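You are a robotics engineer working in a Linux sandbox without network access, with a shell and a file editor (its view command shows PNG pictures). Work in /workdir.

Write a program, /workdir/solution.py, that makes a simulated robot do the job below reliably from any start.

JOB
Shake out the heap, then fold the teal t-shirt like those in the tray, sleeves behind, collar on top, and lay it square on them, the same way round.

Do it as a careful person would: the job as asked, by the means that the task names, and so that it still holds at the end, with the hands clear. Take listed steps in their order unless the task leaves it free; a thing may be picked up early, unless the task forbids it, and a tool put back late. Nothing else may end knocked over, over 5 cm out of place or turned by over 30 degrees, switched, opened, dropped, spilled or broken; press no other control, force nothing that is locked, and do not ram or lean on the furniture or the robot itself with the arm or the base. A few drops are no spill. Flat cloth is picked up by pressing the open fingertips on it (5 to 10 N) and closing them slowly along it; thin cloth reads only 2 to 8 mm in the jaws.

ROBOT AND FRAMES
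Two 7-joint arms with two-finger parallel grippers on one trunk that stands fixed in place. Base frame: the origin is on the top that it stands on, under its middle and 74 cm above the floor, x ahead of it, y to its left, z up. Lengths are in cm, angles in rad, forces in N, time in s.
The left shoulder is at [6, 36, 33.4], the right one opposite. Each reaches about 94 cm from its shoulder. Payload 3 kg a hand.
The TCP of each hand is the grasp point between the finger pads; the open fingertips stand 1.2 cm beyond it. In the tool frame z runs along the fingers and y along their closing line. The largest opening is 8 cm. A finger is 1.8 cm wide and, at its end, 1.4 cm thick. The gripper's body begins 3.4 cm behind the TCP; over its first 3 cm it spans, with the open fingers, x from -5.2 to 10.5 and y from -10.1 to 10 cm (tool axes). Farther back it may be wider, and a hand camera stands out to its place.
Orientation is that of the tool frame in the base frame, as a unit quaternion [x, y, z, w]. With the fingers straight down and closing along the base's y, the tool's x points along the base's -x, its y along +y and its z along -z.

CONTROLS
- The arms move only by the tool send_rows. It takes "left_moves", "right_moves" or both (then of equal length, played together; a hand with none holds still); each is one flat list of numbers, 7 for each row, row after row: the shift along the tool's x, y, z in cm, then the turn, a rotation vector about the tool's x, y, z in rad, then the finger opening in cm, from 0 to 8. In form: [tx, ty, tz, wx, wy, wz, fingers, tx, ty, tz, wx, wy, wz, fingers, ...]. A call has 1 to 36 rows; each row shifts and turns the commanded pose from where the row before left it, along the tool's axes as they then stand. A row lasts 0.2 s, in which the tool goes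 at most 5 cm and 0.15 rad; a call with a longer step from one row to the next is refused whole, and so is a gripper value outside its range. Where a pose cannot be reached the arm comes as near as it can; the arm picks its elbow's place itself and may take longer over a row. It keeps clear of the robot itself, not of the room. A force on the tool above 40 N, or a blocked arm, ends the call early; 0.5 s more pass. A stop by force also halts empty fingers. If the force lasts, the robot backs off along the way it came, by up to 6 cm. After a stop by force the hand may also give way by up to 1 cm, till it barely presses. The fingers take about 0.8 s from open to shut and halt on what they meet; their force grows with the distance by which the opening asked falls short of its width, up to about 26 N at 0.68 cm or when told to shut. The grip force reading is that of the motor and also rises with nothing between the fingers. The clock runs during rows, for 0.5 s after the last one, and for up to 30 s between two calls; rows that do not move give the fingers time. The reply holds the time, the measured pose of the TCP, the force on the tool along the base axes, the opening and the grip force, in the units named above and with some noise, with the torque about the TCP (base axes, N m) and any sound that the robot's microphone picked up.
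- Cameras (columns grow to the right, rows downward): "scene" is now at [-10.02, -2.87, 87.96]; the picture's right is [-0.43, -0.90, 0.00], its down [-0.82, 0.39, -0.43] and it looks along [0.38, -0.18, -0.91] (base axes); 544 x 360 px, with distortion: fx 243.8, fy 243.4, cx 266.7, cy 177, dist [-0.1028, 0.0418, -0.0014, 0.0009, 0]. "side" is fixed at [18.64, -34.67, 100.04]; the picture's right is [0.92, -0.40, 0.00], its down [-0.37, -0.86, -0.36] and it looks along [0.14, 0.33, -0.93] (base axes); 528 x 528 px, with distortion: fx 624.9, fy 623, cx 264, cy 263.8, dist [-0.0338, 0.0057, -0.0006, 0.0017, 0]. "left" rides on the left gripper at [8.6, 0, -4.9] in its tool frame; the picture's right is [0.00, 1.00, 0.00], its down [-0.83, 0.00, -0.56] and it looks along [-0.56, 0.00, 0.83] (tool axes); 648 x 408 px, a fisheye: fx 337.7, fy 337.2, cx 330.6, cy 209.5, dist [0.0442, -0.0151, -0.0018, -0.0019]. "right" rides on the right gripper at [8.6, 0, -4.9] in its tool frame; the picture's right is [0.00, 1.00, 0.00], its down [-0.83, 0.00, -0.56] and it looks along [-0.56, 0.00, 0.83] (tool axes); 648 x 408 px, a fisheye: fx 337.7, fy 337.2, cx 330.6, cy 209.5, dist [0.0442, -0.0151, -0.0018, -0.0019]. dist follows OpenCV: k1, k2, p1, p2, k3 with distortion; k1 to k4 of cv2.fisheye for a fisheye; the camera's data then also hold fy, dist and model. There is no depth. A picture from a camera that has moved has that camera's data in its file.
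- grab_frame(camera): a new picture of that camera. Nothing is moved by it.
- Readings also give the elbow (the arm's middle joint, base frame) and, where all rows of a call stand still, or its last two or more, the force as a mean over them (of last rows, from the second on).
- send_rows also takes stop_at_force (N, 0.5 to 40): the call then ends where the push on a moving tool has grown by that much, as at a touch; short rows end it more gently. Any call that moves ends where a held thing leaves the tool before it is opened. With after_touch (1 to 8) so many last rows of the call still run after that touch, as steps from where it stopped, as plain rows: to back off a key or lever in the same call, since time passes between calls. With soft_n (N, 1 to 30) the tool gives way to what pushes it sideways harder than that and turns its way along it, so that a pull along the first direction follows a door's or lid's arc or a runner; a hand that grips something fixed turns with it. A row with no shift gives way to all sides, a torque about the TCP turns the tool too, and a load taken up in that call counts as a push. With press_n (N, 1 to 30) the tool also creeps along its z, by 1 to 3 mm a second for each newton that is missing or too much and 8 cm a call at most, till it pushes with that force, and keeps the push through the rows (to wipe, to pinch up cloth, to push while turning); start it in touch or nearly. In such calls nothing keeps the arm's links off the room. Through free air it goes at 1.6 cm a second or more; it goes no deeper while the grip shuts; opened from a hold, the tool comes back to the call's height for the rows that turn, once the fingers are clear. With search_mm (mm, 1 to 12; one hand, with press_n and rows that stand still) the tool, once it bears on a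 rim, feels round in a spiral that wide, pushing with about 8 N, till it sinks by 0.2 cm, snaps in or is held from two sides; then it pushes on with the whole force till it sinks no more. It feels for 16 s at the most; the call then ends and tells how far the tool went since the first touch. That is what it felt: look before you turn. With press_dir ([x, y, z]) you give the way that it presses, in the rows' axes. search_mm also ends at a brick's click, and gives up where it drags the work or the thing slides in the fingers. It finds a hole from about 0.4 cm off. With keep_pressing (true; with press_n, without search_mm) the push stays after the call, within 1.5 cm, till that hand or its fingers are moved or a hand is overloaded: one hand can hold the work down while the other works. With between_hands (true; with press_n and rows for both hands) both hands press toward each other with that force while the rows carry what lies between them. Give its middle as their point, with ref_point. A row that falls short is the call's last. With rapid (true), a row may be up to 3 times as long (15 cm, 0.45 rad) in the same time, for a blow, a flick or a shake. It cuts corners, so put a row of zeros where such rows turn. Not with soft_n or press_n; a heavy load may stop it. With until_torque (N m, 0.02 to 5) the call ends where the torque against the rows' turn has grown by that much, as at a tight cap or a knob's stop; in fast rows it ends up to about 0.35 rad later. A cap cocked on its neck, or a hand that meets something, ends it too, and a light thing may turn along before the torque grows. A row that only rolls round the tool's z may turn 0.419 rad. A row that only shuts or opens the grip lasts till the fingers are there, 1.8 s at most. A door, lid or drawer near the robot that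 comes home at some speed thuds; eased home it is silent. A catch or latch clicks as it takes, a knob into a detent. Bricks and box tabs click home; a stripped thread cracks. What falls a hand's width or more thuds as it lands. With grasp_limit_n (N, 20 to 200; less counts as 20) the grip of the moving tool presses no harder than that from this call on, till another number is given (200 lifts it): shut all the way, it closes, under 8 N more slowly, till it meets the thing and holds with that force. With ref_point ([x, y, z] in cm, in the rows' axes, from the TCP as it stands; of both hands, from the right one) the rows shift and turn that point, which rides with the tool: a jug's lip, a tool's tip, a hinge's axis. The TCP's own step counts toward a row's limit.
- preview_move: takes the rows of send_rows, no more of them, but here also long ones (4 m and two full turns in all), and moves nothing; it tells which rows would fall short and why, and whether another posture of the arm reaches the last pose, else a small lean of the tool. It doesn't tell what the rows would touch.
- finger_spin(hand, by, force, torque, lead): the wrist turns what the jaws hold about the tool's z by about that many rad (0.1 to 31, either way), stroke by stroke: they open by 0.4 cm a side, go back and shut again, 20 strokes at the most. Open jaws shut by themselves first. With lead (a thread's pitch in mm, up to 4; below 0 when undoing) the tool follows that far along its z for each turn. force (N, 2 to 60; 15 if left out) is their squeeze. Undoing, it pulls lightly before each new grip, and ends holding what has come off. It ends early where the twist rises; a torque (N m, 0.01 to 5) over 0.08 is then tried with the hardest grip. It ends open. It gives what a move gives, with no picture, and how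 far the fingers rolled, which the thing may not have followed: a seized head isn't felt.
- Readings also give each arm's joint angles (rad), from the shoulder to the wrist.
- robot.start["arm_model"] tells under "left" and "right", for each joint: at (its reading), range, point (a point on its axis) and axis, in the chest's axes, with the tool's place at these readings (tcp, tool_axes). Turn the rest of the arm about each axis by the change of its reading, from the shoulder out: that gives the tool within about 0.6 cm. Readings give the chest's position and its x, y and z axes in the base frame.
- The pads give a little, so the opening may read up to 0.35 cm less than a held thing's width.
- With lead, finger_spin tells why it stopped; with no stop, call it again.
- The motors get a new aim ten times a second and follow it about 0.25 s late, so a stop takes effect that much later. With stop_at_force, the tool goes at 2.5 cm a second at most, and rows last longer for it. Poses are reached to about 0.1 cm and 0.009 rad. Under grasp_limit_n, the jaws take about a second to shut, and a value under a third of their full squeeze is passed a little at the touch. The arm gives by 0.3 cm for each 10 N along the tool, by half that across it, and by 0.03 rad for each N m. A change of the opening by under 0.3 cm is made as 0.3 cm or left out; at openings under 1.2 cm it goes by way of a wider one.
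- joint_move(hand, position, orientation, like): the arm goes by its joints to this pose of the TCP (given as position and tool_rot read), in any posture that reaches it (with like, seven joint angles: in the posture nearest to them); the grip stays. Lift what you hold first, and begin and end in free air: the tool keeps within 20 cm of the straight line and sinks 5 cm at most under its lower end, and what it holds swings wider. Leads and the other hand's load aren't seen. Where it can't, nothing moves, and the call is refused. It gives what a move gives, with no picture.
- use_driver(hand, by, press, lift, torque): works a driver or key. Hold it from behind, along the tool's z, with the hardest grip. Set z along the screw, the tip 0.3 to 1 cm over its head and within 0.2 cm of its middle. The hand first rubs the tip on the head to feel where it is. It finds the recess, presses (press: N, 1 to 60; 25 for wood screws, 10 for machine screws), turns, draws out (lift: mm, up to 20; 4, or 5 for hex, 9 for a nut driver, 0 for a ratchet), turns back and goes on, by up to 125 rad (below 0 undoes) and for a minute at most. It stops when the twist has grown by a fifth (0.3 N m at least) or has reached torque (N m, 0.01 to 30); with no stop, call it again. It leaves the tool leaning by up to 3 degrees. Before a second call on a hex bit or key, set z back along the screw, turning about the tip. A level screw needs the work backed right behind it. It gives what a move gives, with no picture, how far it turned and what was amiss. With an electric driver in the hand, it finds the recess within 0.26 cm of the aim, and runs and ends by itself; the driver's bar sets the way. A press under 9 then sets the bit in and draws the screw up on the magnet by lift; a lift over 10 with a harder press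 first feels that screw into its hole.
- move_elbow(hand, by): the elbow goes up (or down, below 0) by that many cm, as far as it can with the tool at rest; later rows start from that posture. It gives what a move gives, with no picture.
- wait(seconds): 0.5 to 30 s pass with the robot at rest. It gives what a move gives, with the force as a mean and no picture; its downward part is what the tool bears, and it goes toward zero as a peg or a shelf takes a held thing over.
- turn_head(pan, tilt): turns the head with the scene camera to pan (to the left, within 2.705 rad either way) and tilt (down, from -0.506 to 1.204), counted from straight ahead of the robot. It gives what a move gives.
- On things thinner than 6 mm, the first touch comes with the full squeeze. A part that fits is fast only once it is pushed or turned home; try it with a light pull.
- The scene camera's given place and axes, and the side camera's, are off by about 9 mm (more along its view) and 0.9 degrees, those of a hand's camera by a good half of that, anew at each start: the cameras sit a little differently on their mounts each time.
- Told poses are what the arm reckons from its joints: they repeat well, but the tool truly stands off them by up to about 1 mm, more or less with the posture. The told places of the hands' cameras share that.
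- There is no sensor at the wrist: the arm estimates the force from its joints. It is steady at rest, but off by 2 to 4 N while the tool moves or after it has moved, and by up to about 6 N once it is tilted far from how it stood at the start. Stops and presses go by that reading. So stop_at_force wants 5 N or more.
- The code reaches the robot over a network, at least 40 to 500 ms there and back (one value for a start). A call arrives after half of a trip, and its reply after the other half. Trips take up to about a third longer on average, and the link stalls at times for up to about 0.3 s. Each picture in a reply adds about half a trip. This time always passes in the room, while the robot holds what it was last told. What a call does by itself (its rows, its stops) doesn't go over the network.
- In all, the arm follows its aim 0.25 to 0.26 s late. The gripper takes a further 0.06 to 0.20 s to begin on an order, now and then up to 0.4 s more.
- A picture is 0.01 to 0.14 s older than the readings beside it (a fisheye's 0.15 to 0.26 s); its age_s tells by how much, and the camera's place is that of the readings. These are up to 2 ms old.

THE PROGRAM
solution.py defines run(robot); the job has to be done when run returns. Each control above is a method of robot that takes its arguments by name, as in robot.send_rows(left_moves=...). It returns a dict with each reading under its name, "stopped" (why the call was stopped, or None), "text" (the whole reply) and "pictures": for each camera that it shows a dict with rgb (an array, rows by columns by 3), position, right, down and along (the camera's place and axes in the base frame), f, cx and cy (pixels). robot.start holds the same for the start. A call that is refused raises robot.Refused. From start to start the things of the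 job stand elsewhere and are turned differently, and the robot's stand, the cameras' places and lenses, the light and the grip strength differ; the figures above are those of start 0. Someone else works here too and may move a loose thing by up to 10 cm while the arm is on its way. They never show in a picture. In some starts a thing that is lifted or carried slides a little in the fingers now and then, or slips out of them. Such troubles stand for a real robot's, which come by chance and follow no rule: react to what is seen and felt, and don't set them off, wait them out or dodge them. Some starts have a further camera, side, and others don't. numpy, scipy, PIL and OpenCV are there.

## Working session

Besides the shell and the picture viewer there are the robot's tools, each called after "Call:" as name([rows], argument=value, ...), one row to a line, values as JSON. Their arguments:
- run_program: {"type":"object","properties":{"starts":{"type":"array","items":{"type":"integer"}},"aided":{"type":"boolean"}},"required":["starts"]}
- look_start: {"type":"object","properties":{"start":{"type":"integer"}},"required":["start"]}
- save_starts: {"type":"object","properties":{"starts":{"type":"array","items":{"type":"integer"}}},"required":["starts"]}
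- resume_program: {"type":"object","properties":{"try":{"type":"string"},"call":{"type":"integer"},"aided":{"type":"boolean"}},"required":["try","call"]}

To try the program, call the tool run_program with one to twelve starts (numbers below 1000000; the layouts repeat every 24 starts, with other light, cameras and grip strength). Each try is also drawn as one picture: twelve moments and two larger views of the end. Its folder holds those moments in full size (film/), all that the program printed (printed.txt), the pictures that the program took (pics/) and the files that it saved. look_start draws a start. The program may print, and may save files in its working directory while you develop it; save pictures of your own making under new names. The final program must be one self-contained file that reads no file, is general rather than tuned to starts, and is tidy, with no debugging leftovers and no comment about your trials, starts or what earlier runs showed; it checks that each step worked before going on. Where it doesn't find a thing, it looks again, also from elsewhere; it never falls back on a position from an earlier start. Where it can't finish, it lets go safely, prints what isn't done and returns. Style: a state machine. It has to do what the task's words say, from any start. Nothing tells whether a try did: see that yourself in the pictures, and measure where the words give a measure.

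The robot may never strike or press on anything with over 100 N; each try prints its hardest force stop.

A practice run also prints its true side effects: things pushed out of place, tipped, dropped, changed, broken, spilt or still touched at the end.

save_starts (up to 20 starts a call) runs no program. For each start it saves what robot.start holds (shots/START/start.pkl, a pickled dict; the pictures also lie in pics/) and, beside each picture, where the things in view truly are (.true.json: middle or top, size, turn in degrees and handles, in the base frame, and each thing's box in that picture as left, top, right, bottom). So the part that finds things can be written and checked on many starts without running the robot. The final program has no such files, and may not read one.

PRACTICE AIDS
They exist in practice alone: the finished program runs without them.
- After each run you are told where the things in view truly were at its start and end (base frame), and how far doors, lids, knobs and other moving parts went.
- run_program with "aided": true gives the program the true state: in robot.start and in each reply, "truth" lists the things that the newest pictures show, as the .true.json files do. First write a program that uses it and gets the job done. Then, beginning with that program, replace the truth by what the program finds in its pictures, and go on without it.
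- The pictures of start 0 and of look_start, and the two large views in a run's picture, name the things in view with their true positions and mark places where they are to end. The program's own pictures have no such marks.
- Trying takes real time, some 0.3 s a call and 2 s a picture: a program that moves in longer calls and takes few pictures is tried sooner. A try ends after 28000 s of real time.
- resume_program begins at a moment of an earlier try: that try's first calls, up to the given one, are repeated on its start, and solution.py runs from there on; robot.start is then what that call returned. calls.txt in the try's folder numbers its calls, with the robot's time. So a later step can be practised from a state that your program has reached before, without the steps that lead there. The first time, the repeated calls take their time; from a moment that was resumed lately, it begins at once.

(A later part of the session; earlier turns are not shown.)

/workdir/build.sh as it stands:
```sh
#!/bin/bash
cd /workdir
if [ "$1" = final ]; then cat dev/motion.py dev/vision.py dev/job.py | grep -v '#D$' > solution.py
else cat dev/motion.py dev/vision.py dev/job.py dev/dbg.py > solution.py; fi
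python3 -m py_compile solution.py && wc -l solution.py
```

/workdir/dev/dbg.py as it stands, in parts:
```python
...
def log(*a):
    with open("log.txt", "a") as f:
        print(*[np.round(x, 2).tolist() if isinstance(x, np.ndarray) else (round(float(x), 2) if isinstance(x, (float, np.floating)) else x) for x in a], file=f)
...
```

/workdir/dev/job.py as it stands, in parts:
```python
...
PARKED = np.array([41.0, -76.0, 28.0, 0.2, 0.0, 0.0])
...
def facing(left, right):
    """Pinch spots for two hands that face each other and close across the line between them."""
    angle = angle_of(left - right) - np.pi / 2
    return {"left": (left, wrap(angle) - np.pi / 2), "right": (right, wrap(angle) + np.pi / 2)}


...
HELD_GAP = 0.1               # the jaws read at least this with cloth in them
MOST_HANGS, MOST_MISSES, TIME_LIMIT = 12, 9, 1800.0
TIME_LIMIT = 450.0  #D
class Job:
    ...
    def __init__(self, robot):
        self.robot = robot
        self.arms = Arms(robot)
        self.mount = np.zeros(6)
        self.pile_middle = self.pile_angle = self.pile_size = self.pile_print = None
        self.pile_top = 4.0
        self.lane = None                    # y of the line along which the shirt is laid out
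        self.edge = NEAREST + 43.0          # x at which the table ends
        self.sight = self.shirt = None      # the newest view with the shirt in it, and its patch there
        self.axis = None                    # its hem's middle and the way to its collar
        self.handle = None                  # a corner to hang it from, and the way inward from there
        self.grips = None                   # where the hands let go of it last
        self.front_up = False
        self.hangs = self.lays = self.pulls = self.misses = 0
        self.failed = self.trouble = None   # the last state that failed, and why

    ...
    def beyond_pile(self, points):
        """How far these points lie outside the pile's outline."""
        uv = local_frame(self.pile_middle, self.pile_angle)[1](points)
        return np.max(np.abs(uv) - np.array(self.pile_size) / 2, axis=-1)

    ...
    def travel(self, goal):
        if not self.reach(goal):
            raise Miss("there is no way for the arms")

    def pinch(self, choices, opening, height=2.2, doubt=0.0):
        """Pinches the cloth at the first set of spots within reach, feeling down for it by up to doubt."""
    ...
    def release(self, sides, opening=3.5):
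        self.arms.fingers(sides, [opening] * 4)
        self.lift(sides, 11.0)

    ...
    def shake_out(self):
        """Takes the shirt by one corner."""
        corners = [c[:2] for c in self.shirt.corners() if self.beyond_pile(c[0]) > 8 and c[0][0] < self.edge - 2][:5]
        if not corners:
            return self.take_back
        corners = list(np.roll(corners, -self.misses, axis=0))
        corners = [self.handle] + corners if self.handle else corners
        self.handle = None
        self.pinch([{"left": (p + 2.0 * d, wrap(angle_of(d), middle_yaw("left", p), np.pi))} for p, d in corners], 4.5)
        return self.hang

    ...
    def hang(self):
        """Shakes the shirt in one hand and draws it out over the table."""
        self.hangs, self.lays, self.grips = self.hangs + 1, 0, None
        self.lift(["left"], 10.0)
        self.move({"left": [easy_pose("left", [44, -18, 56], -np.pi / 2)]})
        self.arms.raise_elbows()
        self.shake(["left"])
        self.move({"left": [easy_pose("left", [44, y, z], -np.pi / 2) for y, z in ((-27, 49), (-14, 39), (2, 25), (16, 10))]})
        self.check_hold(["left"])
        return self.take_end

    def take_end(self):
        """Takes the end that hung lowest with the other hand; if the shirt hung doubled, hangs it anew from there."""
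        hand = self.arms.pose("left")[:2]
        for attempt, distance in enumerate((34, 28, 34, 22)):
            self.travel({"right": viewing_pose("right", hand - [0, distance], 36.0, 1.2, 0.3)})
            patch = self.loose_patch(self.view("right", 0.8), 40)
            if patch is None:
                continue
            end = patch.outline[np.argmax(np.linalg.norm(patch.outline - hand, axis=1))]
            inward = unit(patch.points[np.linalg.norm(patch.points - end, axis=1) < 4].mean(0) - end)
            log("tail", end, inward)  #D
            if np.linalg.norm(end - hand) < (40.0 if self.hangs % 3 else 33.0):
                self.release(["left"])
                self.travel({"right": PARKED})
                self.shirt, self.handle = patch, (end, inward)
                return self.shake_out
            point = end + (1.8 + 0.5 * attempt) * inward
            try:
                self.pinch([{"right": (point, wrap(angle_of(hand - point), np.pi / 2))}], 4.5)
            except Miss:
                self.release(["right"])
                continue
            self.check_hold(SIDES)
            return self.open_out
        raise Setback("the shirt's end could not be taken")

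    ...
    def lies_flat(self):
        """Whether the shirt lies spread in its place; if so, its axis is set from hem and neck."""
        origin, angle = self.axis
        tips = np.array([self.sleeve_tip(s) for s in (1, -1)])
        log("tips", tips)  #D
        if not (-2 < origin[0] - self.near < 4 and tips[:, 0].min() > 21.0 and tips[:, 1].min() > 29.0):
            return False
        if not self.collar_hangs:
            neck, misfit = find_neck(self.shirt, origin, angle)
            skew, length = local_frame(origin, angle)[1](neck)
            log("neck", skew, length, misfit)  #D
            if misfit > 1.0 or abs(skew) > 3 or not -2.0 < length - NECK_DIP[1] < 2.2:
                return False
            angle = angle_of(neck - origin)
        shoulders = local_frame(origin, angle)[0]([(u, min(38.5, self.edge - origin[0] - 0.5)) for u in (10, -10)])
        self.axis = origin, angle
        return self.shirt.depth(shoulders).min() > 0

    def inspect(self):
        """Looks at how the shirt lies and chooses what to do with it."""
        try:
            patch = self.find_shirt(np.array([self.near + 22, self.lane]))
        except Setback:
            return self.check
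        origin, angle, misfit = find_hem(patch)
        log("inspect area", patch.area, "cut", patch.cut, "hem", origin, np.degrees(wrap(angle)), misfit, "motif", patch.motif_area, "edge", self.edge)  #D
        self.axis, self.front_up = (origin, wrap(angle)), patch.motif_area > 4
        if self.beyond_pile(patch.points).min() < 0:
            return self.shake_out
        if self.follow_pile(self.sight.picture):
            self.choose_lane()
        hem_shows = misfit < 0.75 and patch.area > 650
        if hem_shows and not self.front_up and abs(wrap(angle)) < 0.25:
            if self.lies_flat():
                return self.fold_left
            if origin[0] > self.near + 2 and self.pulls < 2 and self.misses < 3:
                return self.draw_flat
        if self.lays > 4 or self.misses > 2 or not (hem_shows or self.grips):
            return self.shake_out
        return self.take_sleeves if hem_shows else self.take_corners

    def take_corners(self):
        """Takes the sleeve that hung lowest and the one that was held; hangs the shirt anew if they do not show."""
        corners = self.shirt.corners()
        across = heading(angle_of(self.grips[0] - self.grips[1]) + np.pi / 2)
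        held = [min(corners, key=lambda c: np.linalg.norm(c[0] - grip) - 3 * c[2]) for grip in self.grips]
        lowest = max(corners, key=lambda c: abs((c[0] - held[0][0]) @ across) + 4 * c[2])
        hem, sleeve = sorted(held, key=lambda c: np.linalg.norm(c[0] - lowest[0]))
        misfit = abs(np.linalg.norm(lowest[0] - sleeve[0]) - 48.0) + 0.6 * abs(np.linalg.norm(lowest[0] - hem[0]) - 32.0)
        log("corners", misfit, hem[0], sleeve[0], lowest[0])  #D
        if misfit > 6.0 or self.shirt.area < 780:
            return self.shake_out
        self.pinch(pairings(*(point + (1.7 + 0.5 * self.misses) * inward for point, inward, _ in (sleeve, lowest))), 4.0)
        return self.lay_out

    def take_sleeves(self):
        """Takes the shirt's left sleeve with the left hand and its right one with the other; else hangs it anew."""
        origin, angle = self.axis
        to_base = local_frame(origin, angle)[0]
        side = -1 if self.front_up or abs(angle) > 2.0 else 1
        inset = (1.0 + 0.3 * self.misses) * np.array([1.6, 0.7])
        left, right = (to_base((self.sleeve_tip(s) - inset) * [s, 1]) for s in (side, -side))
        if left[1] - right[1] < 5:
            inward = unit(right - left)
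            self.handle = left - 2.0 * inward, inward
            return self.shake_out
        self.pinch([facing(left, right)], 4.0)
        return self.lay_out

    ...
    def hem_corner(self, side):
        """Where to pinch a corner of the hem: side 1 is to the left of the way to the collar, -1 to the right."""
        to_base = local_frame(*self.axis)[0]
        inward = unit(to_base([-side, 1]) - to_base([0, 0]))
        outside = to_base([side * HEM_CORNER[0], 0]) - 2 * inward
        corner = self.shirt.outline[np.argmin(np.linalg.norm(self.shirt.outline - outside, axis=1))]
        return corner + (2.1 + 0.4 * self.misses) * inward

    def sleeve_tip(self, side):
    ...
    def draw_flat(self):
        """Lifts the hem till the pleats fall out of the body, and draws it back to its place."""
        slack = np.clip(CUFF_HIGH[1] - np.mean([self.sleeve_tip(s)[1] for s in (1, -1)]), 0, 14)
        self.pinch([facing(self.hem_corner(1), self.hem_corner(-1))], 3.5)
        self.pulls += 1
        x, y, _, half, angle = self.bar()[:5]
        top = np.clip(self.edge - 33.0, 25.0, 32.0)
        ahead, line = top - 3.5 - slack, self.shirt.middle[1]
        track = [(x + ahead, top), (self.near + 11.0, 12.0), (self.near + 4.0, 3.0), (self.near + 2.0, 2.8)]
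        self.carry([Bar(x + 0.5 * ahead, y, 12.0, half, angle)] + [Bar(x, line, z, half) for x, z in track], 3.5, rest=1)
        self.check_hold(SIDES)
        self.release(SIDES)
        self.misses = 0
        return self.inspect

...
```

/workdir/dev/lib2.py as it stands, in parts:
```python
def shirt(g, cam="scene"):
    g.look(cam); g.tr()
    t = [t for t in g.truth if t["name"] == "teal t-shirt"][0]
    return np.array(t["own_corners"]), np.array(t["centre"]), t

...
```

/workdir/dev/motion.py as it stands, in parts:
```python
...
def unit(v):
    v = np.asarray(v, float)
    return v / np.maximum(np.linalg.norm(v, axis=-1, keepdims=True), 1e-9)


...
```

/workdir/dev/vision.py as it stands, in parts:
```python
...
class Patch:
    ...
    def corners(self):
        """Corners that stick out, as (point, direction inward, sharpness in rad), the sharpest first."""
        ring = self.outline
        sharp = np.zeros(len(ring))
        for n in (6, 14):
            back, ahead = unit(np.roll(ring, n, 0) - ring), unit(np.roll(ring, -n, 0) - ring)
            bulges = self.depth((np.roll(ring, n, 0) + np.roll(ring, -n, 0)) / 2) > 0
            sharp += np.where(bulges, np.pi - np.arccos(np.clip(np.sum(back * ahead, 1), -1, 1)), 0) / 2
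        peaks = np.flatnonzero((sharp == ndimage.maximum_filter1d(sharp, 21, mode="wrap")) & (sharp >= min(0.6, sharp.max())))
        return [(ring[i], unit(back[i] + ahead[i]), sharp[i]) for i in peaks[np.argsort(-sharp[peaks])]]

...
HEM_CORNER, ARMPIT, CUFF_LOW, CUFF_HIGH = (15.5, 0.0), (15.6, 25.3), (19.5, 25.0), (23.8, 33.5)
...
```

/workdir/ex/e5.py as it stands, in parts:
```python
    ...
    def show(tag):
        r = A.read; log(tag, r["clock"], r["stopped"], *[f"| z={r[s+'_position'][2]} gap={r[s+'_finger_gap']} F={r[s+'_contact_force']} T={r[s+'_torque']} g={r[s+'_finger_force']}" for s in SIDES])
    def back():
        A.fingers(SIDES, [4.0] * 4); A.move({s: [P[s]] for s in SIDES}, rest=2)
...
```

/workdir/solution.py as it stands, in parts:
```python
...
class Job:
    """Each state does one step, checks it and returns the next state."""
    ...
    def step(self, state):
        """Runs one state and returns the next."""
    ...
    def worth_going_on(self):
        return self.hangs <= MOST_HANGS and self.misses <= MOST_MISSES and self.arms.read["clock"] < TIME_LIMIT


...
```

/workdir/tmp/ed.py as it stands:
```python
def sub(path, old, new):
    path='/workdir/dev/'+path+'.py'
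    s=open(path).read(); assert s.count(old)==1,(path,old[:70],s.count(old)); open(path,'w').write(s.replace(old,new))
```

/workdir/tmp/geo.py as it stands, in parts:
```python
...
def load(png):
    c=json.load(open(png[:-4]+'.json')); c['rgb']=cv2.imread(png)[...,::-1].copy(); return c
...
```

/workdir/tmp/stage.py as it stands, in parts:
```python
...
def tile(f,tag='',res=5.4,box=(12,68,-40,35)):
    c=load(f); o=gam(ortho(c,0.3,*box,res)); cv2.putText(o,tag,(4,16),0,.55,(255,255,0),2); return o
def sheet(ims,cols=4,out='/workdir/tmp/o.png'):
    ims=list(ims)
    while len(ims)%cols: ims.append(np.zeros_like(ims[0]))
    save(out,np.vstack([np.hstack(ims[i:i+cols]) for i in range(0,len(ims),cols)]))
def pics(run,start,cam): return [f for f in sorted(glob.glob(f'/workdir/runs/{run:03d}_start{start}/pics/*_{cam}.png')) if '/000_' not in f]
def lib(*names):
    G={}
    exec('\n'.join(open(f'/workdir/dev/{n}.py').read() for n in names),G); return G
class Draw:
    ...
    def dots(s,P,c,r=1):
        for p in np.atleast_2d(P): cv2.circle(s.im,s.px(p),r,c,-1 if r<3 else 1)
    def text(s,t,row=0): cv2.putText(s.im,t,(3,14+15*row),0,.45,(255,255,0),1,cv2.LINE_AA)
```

```bash
cd /workdir && sed -n 288,332p dev/job.py; cat tmp/mock.py | head -60
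```

```text
            else:
                break
        if patch is None:
            raise Setback("the shirt is not to be seen on the table")
        self.shirt = patch
        return patch

    def pile_patch(self, view):
        """The patch that looks like a folded shirt with its print on top."""
        piles = [p for p in view.patches if 250 < p.area < 560 and p.motif_area > 8 and not p.cut
                 and p.area > 0.9 * cv2.contourArea(cv2.convexHull(p.outline.astype(np.float32)))]
        return max(piles, key=lambda p: p.middle[1], default=None)

    def measure_pile(self, patch):
        angle = angle_of(patch.motif.mean(0) - patch.middle)
        for _ in range(3):
            self.pile_middle, angle, *self.pile_size = box_of(patch, angle)
        self.pile_angle, self.pile_print = angle, patch.motif.mean(0)
        log("pile", self.pile_middle, np.degrees(angle), np.array(self.pile_size), patch.area, patch.motif.mean(0) - self.pile_middle)  #D

    def find_pile(self, near):
        """Looks at the pile from straight above, searching for it first if need be; returns that view."""
        tries = [(near, 38.0), (near, 58.0), ((52.0, 30.0), 58.0), ((34.0, 30.0), 58.0), ((44.0, 0.0), 58.0)]
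        for _ in range(8):
            target, height = tries.pop(0)
            view = self.look(target, height, self.pile_top - 0.7)
            patch = self.pile_patch(view)
            if patch is not None and height < 40:
                self.measure_pile(patch)
                return view
            if patch is not None:
                tries.insert(0, (patch.middle, 38.0))
            if not tries:
                break
        raise Miss("the pile is not to be seen")

    def follow_pile(self, picture):
        """Moves the pile's place along with its print, if this picture shows that elsewhere; tells whether it did."""
        patches = TopView(picture, self.pile_top, self.mount).patches
        marks = np.vstack([np.zeros((0, 2)), *(p.motif for p in patches)])
        marks = marks[np.linalg.norm(marks - self.pile_print, axis=1) < 15]
        if len(marks):
            marks = marks[np.linalg.norm(marks - np.median(marks, 0), axis=1) < 6]
        shift = marks.mean(0) - self.pile_print if len(marks) > 330 else np.zeros(2)
        log("follow", len(marks), shift)  #D
import sys,os,inspect,pickle,time
sys.path.insert(0,'/workdir/tmp')
from stage import *
from scipy.spatial.transform import Rotation as R
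os.chdir('/tmp'); 
if os.path.exists('log.txt'): os.remove('log.txt')
G={}; exec(open('/workdir/solution.py').read(),G)
G['CLEAR_ROWS']=0.76; G['TIME_LIMIT']=330
def P(run,n,st=3): return load(glob.glob(f'/workdir/runs/{run:03d}_start{st}/pics/{n:03d}_*.png')[0])
HALF=[f for f in sorted(glob.glob('/workdir/runs/024_start6/pics/*left.png'))][-4]
class Robot:
    class Refused(Exception): pass
    def __init__(s):
        s.start=pickle.load(open('/workdir/shots/3/start.pkl','rb')); s.r=dict(s.start); s.r['stopped']=None; s.r['text']=''; s.n=0
    def send_rows(s,**k):
        for side in ('left','right'):
            if side+'_moves' in k:
                rows=np.reshape(k[side+'_moves'],(-1,7)); assert len(rows)<=36
                p=np.array(s.r[side+'_position']); q=R.from_quat(s.r[side+'_tool_rot']); f=3 if k.get('rapid') else 1
                if k.get('stop_at_force'): rows=rows[:5]
                for r in rows:
                    assert np.linalg.norm(r[:3])<=5*f and np.linalg.norm(r[3:6])<=.15*f and 0<=r[6]<=8,r
                    p=p+q.apply(r[:3]); q=q*R.from_rotvec(r[3:6])
                s.r[side+'_position']=p.tolist(); s.r[side+'_tool_rot']=q.as_quat().tolist(); s.r[side+'_finger_gap']=max(r[6],.4); n=len(rows)
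        s.r['clock']=round(s.r['clock']+.2*n+.7,1)
        return dict(s.r)
    def preview_move(s,**k):
        assert all(len(v)<=36*7 for v in k.values())
        return {'text':'every row is in reach'}
    def joint_move(s,hand,position,orientation,like):
        s.r[hand+'_position']=position; s.r[hand+'_tool_rot']=orientation; s.r['clock']=round(s.r['clock']+3,1); return dict(s.r)
    def move_elbow(s,**k): return dict(s.r)
    def wait(s,**k): return dict(s.r)
    def grab_frame(s,camera):
        st=[f.function for f in inspect.stack()]
        if 'find_pile' in st or 'check' in st or ('survey' in st and 'find_shirt' not in st): c=P(9,3)
        elif 'survey' in st: c=P(9,7)
        elif 'shake_out' in st: c=P(9,19)
        elif 'inspect' in st: s.n+=1; c=[P(25,60,5),P(27,90,5),P(27,103,5)][min(s.n-1,2)]
        elif 'fold_right' in st: c=load(HALF)
        elif 'fold_hem' in st: c=P(14,80)
        elif 'stack' in st: c=P(14,95)
        else: c=P(9,52)
        return {'pictures':{camera:c}}
t=time.time()
try: G['run'](Robot())
finally: print(open('log.txt').read()); print(time.time()-t)
```

```bash
cd /workdir/tmp && cat > z.py <<'E'
from stage import *
ims=[]
for n in (99,115,134,149):
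    f=glob.glob(f'/workdir/runs/050_start140/pics/{n:03d}_left.png')[0]
    ims.append(tile(f,str(n),13,(40,66,-37,22)))
for st,run in ((116,48),(92,46)):
    fs=[f for f in pics(run,st,'left') if load(f)['position'][2]>58.5 and load(f)['position'][1]<10 and int(f.split('/')[-1][:3])>38]
    for f in fs[1:3]: ims.append(tile(f,f'{st}',13,(40,66,-37,22)))
sheet(ims,2)
E
python3 z.py; grep -h "^inspect" ../runs/048_start116/log.txt ../runs/046_start92/log.txt ../runs/046_start116/log.txt ../runs/050_start103/log.txt ../runs/050_start104/log.txt
```

```text
inspect area 1010.28 cut False hem [53.99, -7.72] -174.45 1.55 motif 0.0 edge 58.0
inspect area 904.2 cut False hem [33.54, -7.91] -3.75 0.48 motif 0.0 edge 58.0
inspect area 1419.48 cut False hem [20.36, -8.21] -2.54 0.47 motif 0.0 edge 58.0
inspect area 982.92 cut False hem [54.41, -5.87] 173.08 0.47 motif 0.0 edge 58.0
inspect area 860.4 cut False hem [34.84, -4.46] 2.29 0.46 motif 0.0 edge 58.0
inspect area 1402.52 cut False hem [20.88, -4.28] 0.89 0.33 motif 0.0 edge 58.0
inspect area 994.08 cut False hem [41.5, -19.57] 100.45 0.99 motif 0.0 edge 58.0
inspect area 914.72 cut False hem [32.9, -1.82] -4.41 0.41 motif 0.0 edge 58.0
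inspect area 1432.0 cut False hem [20.14, -2.22] -0.07 0.52 motif 0.0 edge 58.0
inspect area 686.32 cut False hem [34.83, 6.06] -90.15 1.19 motif 0.0 edge 58.0
inspect area 1056.72 cut False hem [45.99, -26.68] 101.2 1.03 motif 0.0 edge 68.0
inspect area 1055.64 cut False hem [37.36, -9.55] -3.53 0.41 motif 0.0 edge 68.0
inspect area 1487.44 cut False hem [22.88, -10.01] -2.99 0.48 motif 0.0 edge 68.0
inspect area 1038.4 cut False hem [55.94, -7.14] -172.53 1.64 motif 0.0 edge 63.0
inspect area 945.44 cut False hem [36.15, -7.65] -3.11 0.38 motif 0.0 edge 63.0
inspect area 1501.72 cut False hem [21.95, -8.45] 1.46 0.43 motif 0.0 edge 63.0
```

View /workdir/tmp/o.png

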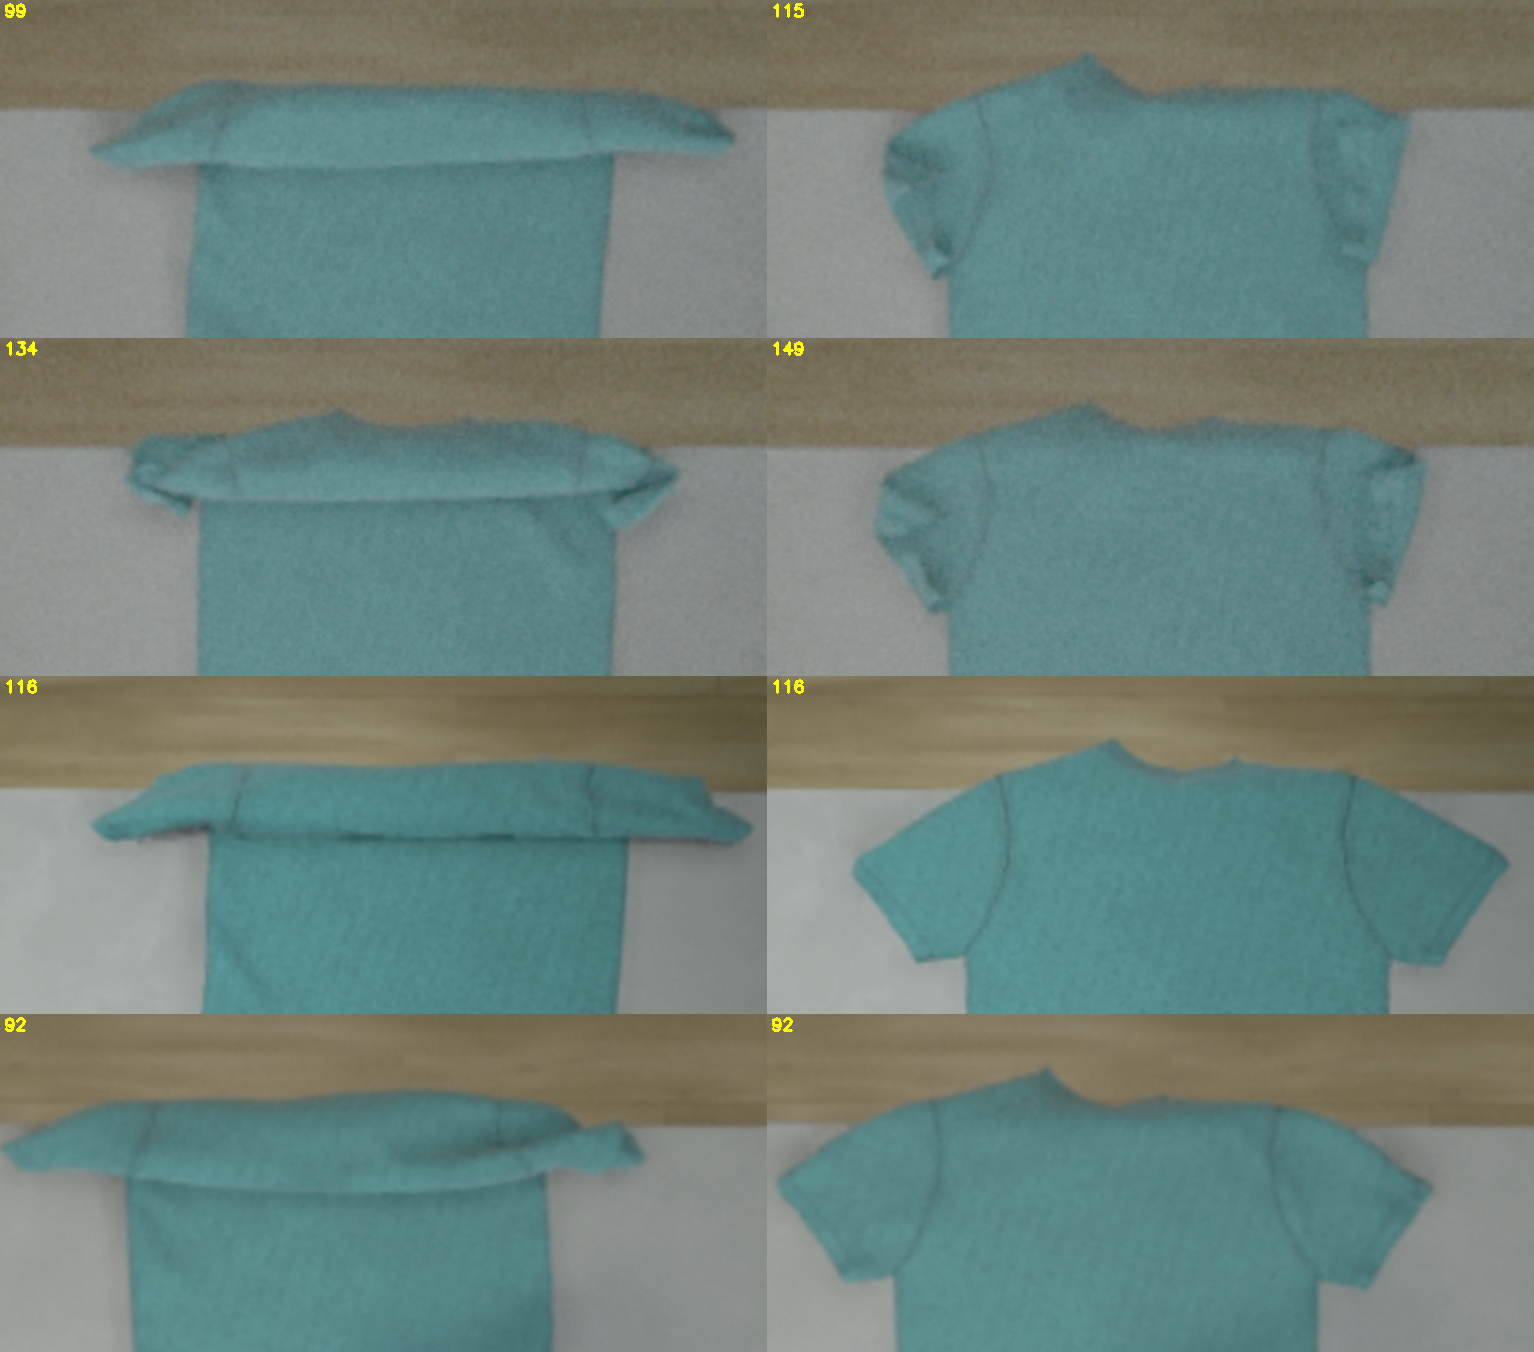

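```bash
cd /workdir/tmp && cat > cr.py <<'E'
import sys
from stage import *
G=lib('motion','vision'); G['log']=lambda *a:None
ims=[]; seen=set()
items=[]
for d in sorted(glob.glob('/workdir/runs/04[2-8]_start*')+glob.glob('/workdir/runs/050_start*'),reverse=True):
    run,st=int(d.split('/')[-1][:3]),int(d.split('start')[-1])
    if st%24 in seen: continue
    fs=[f for f in pics(run,st,'left') if 54<load(f)['position'][2]<56 and load(f)['position'][1]<0 and int(f.split('/')[-1][:3])<40]
    if not fs: continue
    seen.add(st%24); items.append((f'{st%24}',fs[0]))
for n in (68,102): items.append((f'74:{n}',glob.glob(f'/workdir/runs/050_start74/pics/{n:03d}_left.png')[0]))
items.append(('140',glob.glob(f'/workdir/runs/050_start140/pics/115_left.png')[0]))
items.append(('140',glob.glob(f'/workdir/runs/050_start140/pics/075_left.png')[0]))
for tag,f in items:
    v=G['TopView'](load(f),0.4,np.zeros(6))
    p=min(v.patches,key=lambda p:p.middle[1])
    cs=p.corners(); m=p.middle
    D=Draw(v,(10,66,int(m[1])-28,int(m[1])+28) if m[1]>-27 else (10,66,-55,1),0.85)
    b=max(cs,key=lambda c:c[2]+0.1*np.linalg.norm(c[0]-m))
    D.dots([c[0] for c in cs[:5]],(255,255,255),2); D.dots(cs[0][0],(255,0,0),6); D.dots(b[0],(255,255,0),9); D.text(tag); ims.append(D.im)
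sheet(ims,7)
E
python3 cr.py
```

```text
(no output)
```

View /workdir/tmp/o.png

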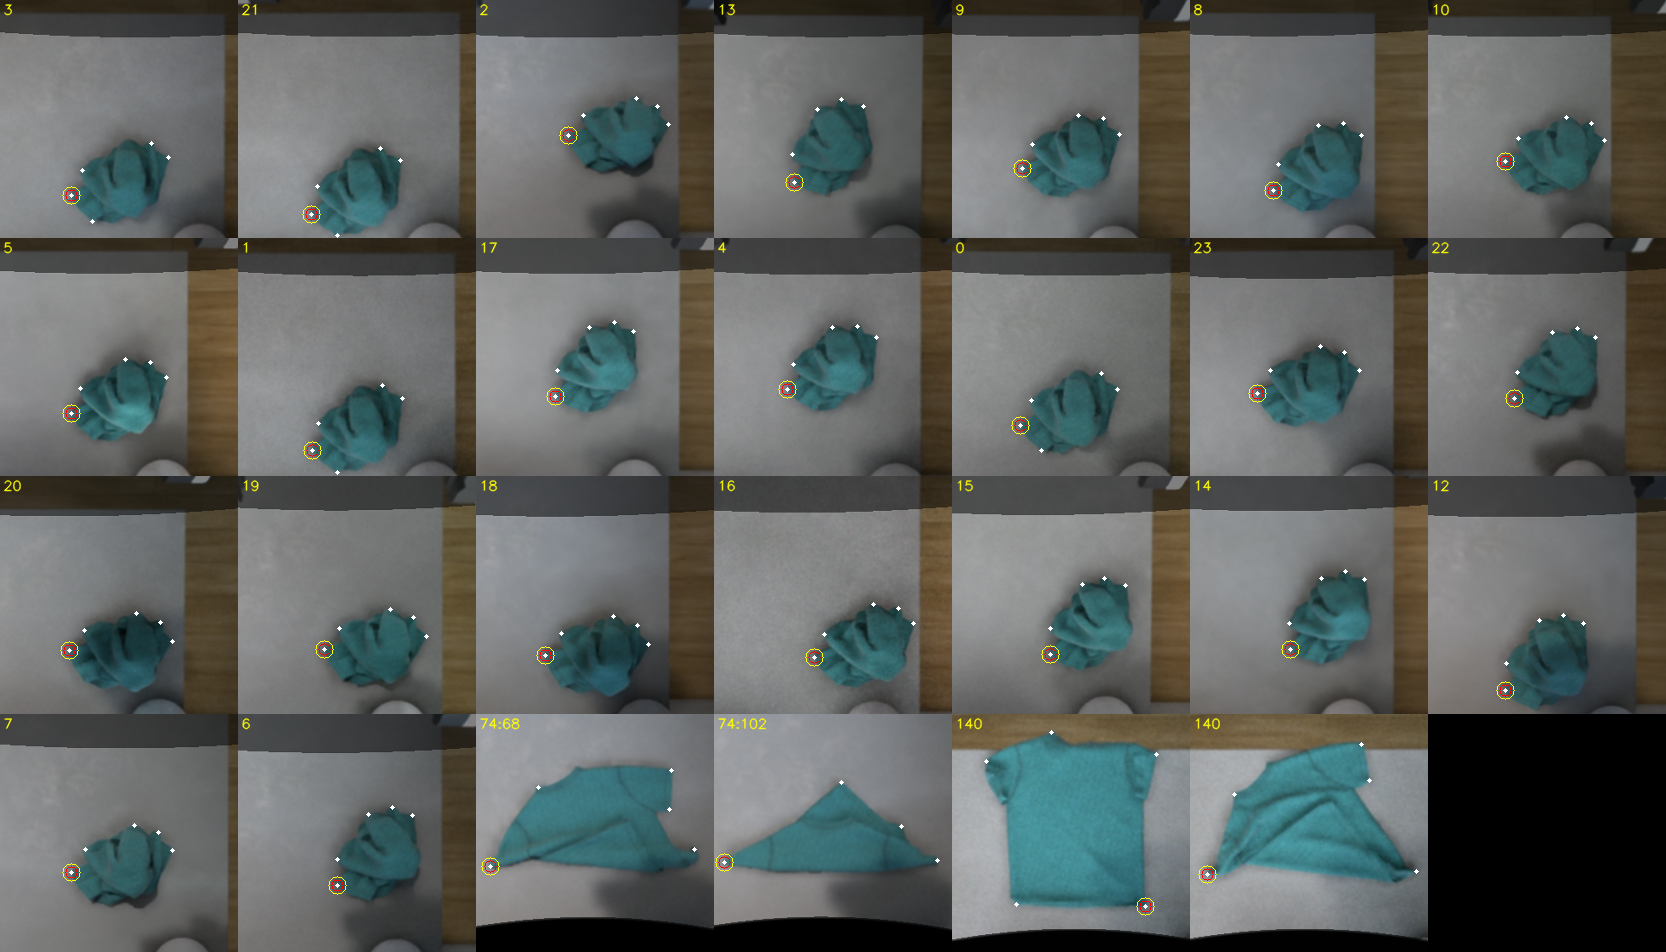

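```bash
cd /workdir/tmp && cp ../dev/job.py ../old/job_050.py && cp ../dev/vision.py ../old/vision_050.py && cat > p1.py <<'E'
from ed import sub
sub('vision','''as (point, direction inward, sharpness in rad), the sharpest first."""''','''as (point, direction inward, sharpness in rad), the sharp and outlying ones first."""''')
sub('vision','''        return [(ring[i], unit(back[i] + ahead[i]), sharp[i]) for i in peaks[np.argsort(-sharp[peaks])]]''',
'''        merit = sharp[peaks] + 0.1 * np.linalg.norm(ring[peaks] - self.middle, axis=1)
        return [(ring[i], unit(back[i] + ahead[i]), sharp[i]) for i in peaks[np.argsort(-merit)]]''')
sub('job','MOST_HANGS, MOST_MISSES, TIME_LIMIT = 12, 9, 1800.0','MOST_HANGS, MOST_MISSES, TIME_LIMIT = 20, 9, 1800.0')
sub('job','self.hangs = self.lays = self.pulls = self.misses = 0','self.hangs = self.shakes = self.lays = self.pulls = self.misses = 0')
sub('job','''        """Takes the shirt by one corner."""
        corners = [c[:2] for c in self.shirt.corners() if self.beyond_pile(c[0]) > 8 and c[0][0] < self.edge - 2][:5]
        if not corners:
            return self.take_back
        corners = list(np.roll(corners, -self.misses, axis=0))
        corners = [self.handle] + corners if self.handle else corners
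        self.handle = None
''','''        """Takes the shirt by one corner; after a miss, by another."""
        corners = [c for c in self.handles + self.shirt.corners() if self.beyond_pile(c[0]) > 8 and c[0][0] < self.edge - 2]
        self.handles, self.shakes = [], 0
        if not corners:
            return self.take_back
        corners = np.roll([c[:2] for c in corners[:5]], -self.misses, axis=0)
''')
sub('job','''        self.handle = None                  # a corner to hang it from, and the way inward from there
''','''        self.handles = []                   # corners that it had best be hung from next
''')
sub('job','''        self.hangs, self.lays, self.grips = self.hangs + 1, 0, None
''','''        self.hangs, self.shakes, self.lays, self.grips = self.hangs + 1, self.shakes + 1, 0, None
''')
sub('job','''        """Takes the end that hung lowest with the other hand; if the shirt hung doubled, hangs it anew from there."""''',
'''        """Takes the end that hung lowest with the other hand. A shirt that has not fallen open to its full length
        is shaken once more; one that hangs doubled is taken by another corner."""''')
sub('job','''            if np.linalg.norm(end - hand) < (40.0 if self.hangs % 3 else 33.0):
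                self.release(["left"])
                self.travel({"right": PARKED})
                self.shirt, self.handle = patch, (end, inward)
                return self.shake_out
''','''            length = np.linalg.norm(end - hand)
            if length < 40.0 and self.shakes < 2:
                self.travel({"right": PARKED})
                return self.hang
            if length < 30.0 and self.hangs % 3:
                self.release(["left"])
                self.travel({"right": PARKED})
                self.shirt, self.handles = patch, [c for c in patch.corners() if np.linalg.norm(c[0] - hand) > 0.7 * length]
                return self.shake_out
''')
sub('job','''        if not (-2 < origin[0] - self.near < 4 and tips[:, 0].min() > 21.0 and tips[:, 1].min() > 29.0):''',
'''        least = 18.0 if self.collar_hangs or self.lays > 2 else 21.0
        if not (-2 < origin[0] - self.near < 4 and tips[:, 0].min() > least and tips[:, 1].min() > 29.0):''')
sub('job','''        if self.lays > 4 or self.misses > 2 or not (hem_shows or self.grips):
            return self.shake_out
''','''        if self.lays > 4 or self.misses > 2 or not (hem_shows or self.grips):
            self.handles = [self.hem_corner(side) for side in (1, -1) if hem_shows]
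            return self.shake_out
''')
sub('job','''        """Takes the sleeve that hung lowest and the one that was held; hangs the shirt anew if they do not show."""''',
'''        """Takes the sleeve that hung lowest and the one that was held.
        If the lowest corner is no sleeve, the shirt is hung anew from there."""''')
sub('job','''        misfit = abs(np.linalg.norm(lowest[0] - sleeve[0]) - 48.0) + 0.6 * abs(np.linalg.norm(lowest[0] - hem[0]) - 32.0)
        log("corners", misfit, hem[0], sleeve[0], lowest[0])  #D
        if misfit > 6.0 or self.shirt.area < 780:
            return self.shake_out
''','''        span, flank = (np.linalg.norm(lowest[0] - c[0]) for c in (sleeve, hem))
        log("corners", span, flank, hem[0], sleeve[0], lowest[0])  #D
        if abs(span - 2 * CUFF_HIGH[0]) > 5.5 or not 14.0 < flank < 41.0 or self.shirt.area < 760:
            self.handles = [lowest]
            return self.shake_out
''')
sub('job','''            inward = unit(right - left)
            self.handle = left - 2.0 * inward, inward
            return self.shake_out
''','''            self.handles = [self.hem_corner(s) for s in (1, -1)]
            return self.shake_out
''')
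sub('job','''        """Where to pinch a corner of the hem: side 1 is to the left of the way to the collar, -1 to the right."""''',
'''        """A corner of the hem and the way inward: side 1 is to the left of the way to the collar, -1 to the right."""''')
sub('job','''        corner = self.shirt.outline[np.argmin(np.linalg.norm(self.shirt.outline - outside, axis=1))]
        return corner + (2.1 + 0.4 * self.misses) * inward
''','''        return self.shirt.outline[np.argmin(np.linalg.norm(self.shirt.outline - outside, axis=1))], inward
''')
sub('job','''        self.pinch([facing(self.hem_corner(1), self.hem_corner(-1))], 3.5)
''','''        self.pinch([facing(*(point + (2.1 + 0.4 * self.misses) * inward for point, inward in map(self.hem_corner, (1, -1))))], 3.5)
''')
E
python3 p1.py; grep -n "handle" ../dev/job.py; grep -h "^inspect\|^corners" ../runs/04[68]_start*/log.txt ../runs/050_start*/log.txt | awk '{print $1,$2,$3,$4,$5,$6,$7,$8,$9,$10,$11,$12}' | grep -B1 corners | grep inspect | sort -k3 -n | head -20
```

```text
130:        self.handles = []                   # corners that it had best be hung from next
368:        corners = [c for c in self.handles + self.shirt.corners() if self.beyond_pile(c[0]) > 8 and c[0][0] < self.edge - 2]
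369:        self.handles, self.shakes = [], 0
418:                self.shirt, self.handles = patch, [c for c in patch.corners() if np.linalg.norm(c[0] - hand) > 0.7 * length]
494:            self.handles = [self.hem_corner(side) for side in (1, -1) if hem_shows]
509:            self.handles = [lowest]
522:            self.handles = [self.hem_corner(s) for s in (1, -1)]
inspect area 547.4 cut False hem [29.25, -14.15] -4.54 1.54 motif 0.0
inspect area 552.2 cut False hem [28.72, -11.7] -1.41 1.47 motif 0.0
inspect area 553.6 cut False hem [28.09, -12.1] -0.01 1.37 motif 0.0
inspect area 555.64 cut False hem [28.32, -12.36] -3.01 1.5 motif 0.0
inspect area 559.68 cut False hem [28.54, -12.86] -2.95 1.49 motif 0.0
inspect area 850.68 cut False hem [29.51, -8.89] -6.46 1.12 motif 0.0
inspect area 854.64 cut False hem [46.56, 7.34] -124.98 0.82 motif 0.0
inspect area 872.64 cut False hem [47.16, 8.08] -126.33 0.83 motif 0.0
inspect area 917.28 cut False hem [30.79, 1.53] -1.55 1.38 motif 0.0
inspect area 946.16 cut False hem [47.98, -23.67] 106.67 0.93 motif 0.0
inspect area 980.36 cut False hem [56.15, -5.14] -169.07 1.58 motif 0.0
inspect area 987.6 cut False hem [55.98, -3.65] -165.31 1.6 motif 0.0
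inspect area 988.44 cut False hem [45.03, -25.27] 102.62 0.97 motif 0.0
inspect area 993.96 cut False hem [56.85, -9.51] -171.9 1.58 motif 0.0
inspect area 994.08 cut False hem [41.5, -19.57] 100.45 0.99 motif 0.0
inspect area 996.68 cut False hem [31.29, -6.06] -5.52 1.56 motif 0.0
inspect area 1000.4 cut False hem [44.71, -19.2] 102.78 0.94 motif 0.0
inspect area 1010.28 cut False hem [53.99, -7.72] -174.45 1.55 motif 0.0
inspect area 1011.04 cut False hem [45.29, -29.07] 103.82 1.07 motif 0.0
inspect area 1016.16 cut False hem [44.13, -24.86] 102.03 0.98 motif 0.0
```

```bash
cd /workdir/tmp && cat > p2.py <<'E'
from ed import sub
sub('job','''            self.handles = [self.hem_corner(side) for side in (1, -1) if hem_shows]
''','''            self.handles = [self.hem_corner(-1 if self.front_up else 1)] if hem_shows else []
''')
sub('job','''            self.handles = [self.hem_corner(s) for s in (1, -1)]
''','''            self.handles = [self.hem_corner(side)]
''')
sub('job','''        """Takes the shirt's left sleeve with the left hand and its right one with the other; else hangs it anew."""''',
'''        """Takes the shirt's own left sleeve with the left hand and its right one with the other, so that its back will
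        face the robot. Where the arms would cross for that, the left hand hangs it anew by its left hem corner."""''')
E
python3 p2.py; cd .. && ./build.sh && cat >> solution.py <<'E'


class Trial(Job):
    mode = 0; forced = 0
    def fold_left(self):
        if self.mode < 2 and not self.forced:
            self.forced = 1
            self.handles = [self.hem_corner(1 if self.mode == 0 else -1)]
            log("FORCED hem", self.mode)
            return self.shake_out
        if self.forced:
            log("FLAT AGAIN")
            return None
        return Job.fold_left(self)
    def check(self):
        state = Job.check(self)
        if state is None and not self.forced:
            self.forced = 1
            log("FORCED take back")
            return self.shake_out
        return state


def run(robot):
    job = Trial(robot)
    job.mode = [0, 1, 2, 2][int(abs(robot.start["left_position"][0]) * 100 + abs(robot.start["right_position"][1]) * 100) % 4]
    log("MODE", job.mode)
    state = job.survey
    while state is not None and job.worth_going_on():
        state = job.step(state)
    job.step(job.withdraw)
E
python3 tmp/mock.py 2>&1 | tail -12 | cut -c1-200
```

```text
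1137 solution.py
[pinched] t=278.0 real=3 L [52.4, 17.14, 2.2, -0.02, 0.0, -0.0] gap=0.4 F=[0.0, 0.0, 0.0] E=[19.0, 26.0, 62.0] R [23.98, 9.34, 2.2, -0.02, 0.0, -0.0] gap=0.4 F=[0.0, 0.0, 0.0] E=[-4.0, -33.0, 64.0]
[STATE fold_right] t=285.6 real=3 L [51.84, -8.21, 13.8, -0.02, 0.0, -0.0] gap=3.0 F=[0.0, 0.0, 0.0] E=[19.0, 26.0, 62.0] R [23.78, 0.35, 13.8, -0.02, 0.0, -0.0] gap=3.0 F=[0.0, 0.0, 0.0] E=[-4.0, -33
half [0.61, 0.33] 3.86 0.12 10.19
side -1 [16.99, 35.13]
[pinched] t=303.4 real=3 L [24.52, -18.57, 2.2, 0.04, 0.0, 0.0] gap=0.4 F=[0.0, 0.0, 0.0] E=[19.0, 26.0, 62.0] R [57.73, -19.66, 2.2, 0.04, 0.0, 0.0] gap=0.4 F=[0.0, 0.0, 0.0] E=[-4.0, -33.0, 64.0]
[STATE fold_hem] t=310.0 real=3 L [24.0, -7.06, 13.8, 0.05, 0.0, 0.0] gap=3.0 F=[0.0, 0.0, 0.0] E=[19.0, 26.0, 62.0] R [57.0, -3.48, 13.8, 0.05, 0.0, 0.0] gap=3.0 F=[0.0, 0.0, 0.0] E=[-4.0, -33.0, 64.
measure [21.6, -6.3] 0.0 width 19.61 length 43.45 out 0.23
[pinched] t=328.2 real=3 L [23.76, 1.62, 2.6, -1.57, 0.0, -0.3] gap=0.4 F=[0.0, 0.0, 0.0] E=[19.0, 26.0, 62.0] R [23.84, -14.2, 2.6, 1.58, 0.0, -0.05] gap=0.4 F=[0.0, 0.0, 0.0] E=[-4.0, -33.0, 64.0]
[landed] t=336.1 real=3 L [56.86, 1.77, 4.2, -1.57, -0.3, -0.15] gap=0.4 F=[0.0, 0.0, 0.0] E=[19.0, 26.0, 62.0] R [56.93, -14.04, 4.2, 1.58, -0.3, 0.1] gap=0.4 F=[0.0, 0.0, 0.0] E=[-4.0, -33.0, 64.0]
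[STATE withdraw] t=338.9 real=3 L [56.86, 1.77, 15.2, -1.57, -0.3, -0.15] gap=3.5 F=[0.0, 0.0, 0.0] E=[19.0, 26.0, 62.0] R [56.93, -14.04, 15.2, 1.58, -0.3, 0.1] gap=3.5 F=[0.0, 0.0, 0.0] E=[-4.0, -33

2.9519708156585693
```

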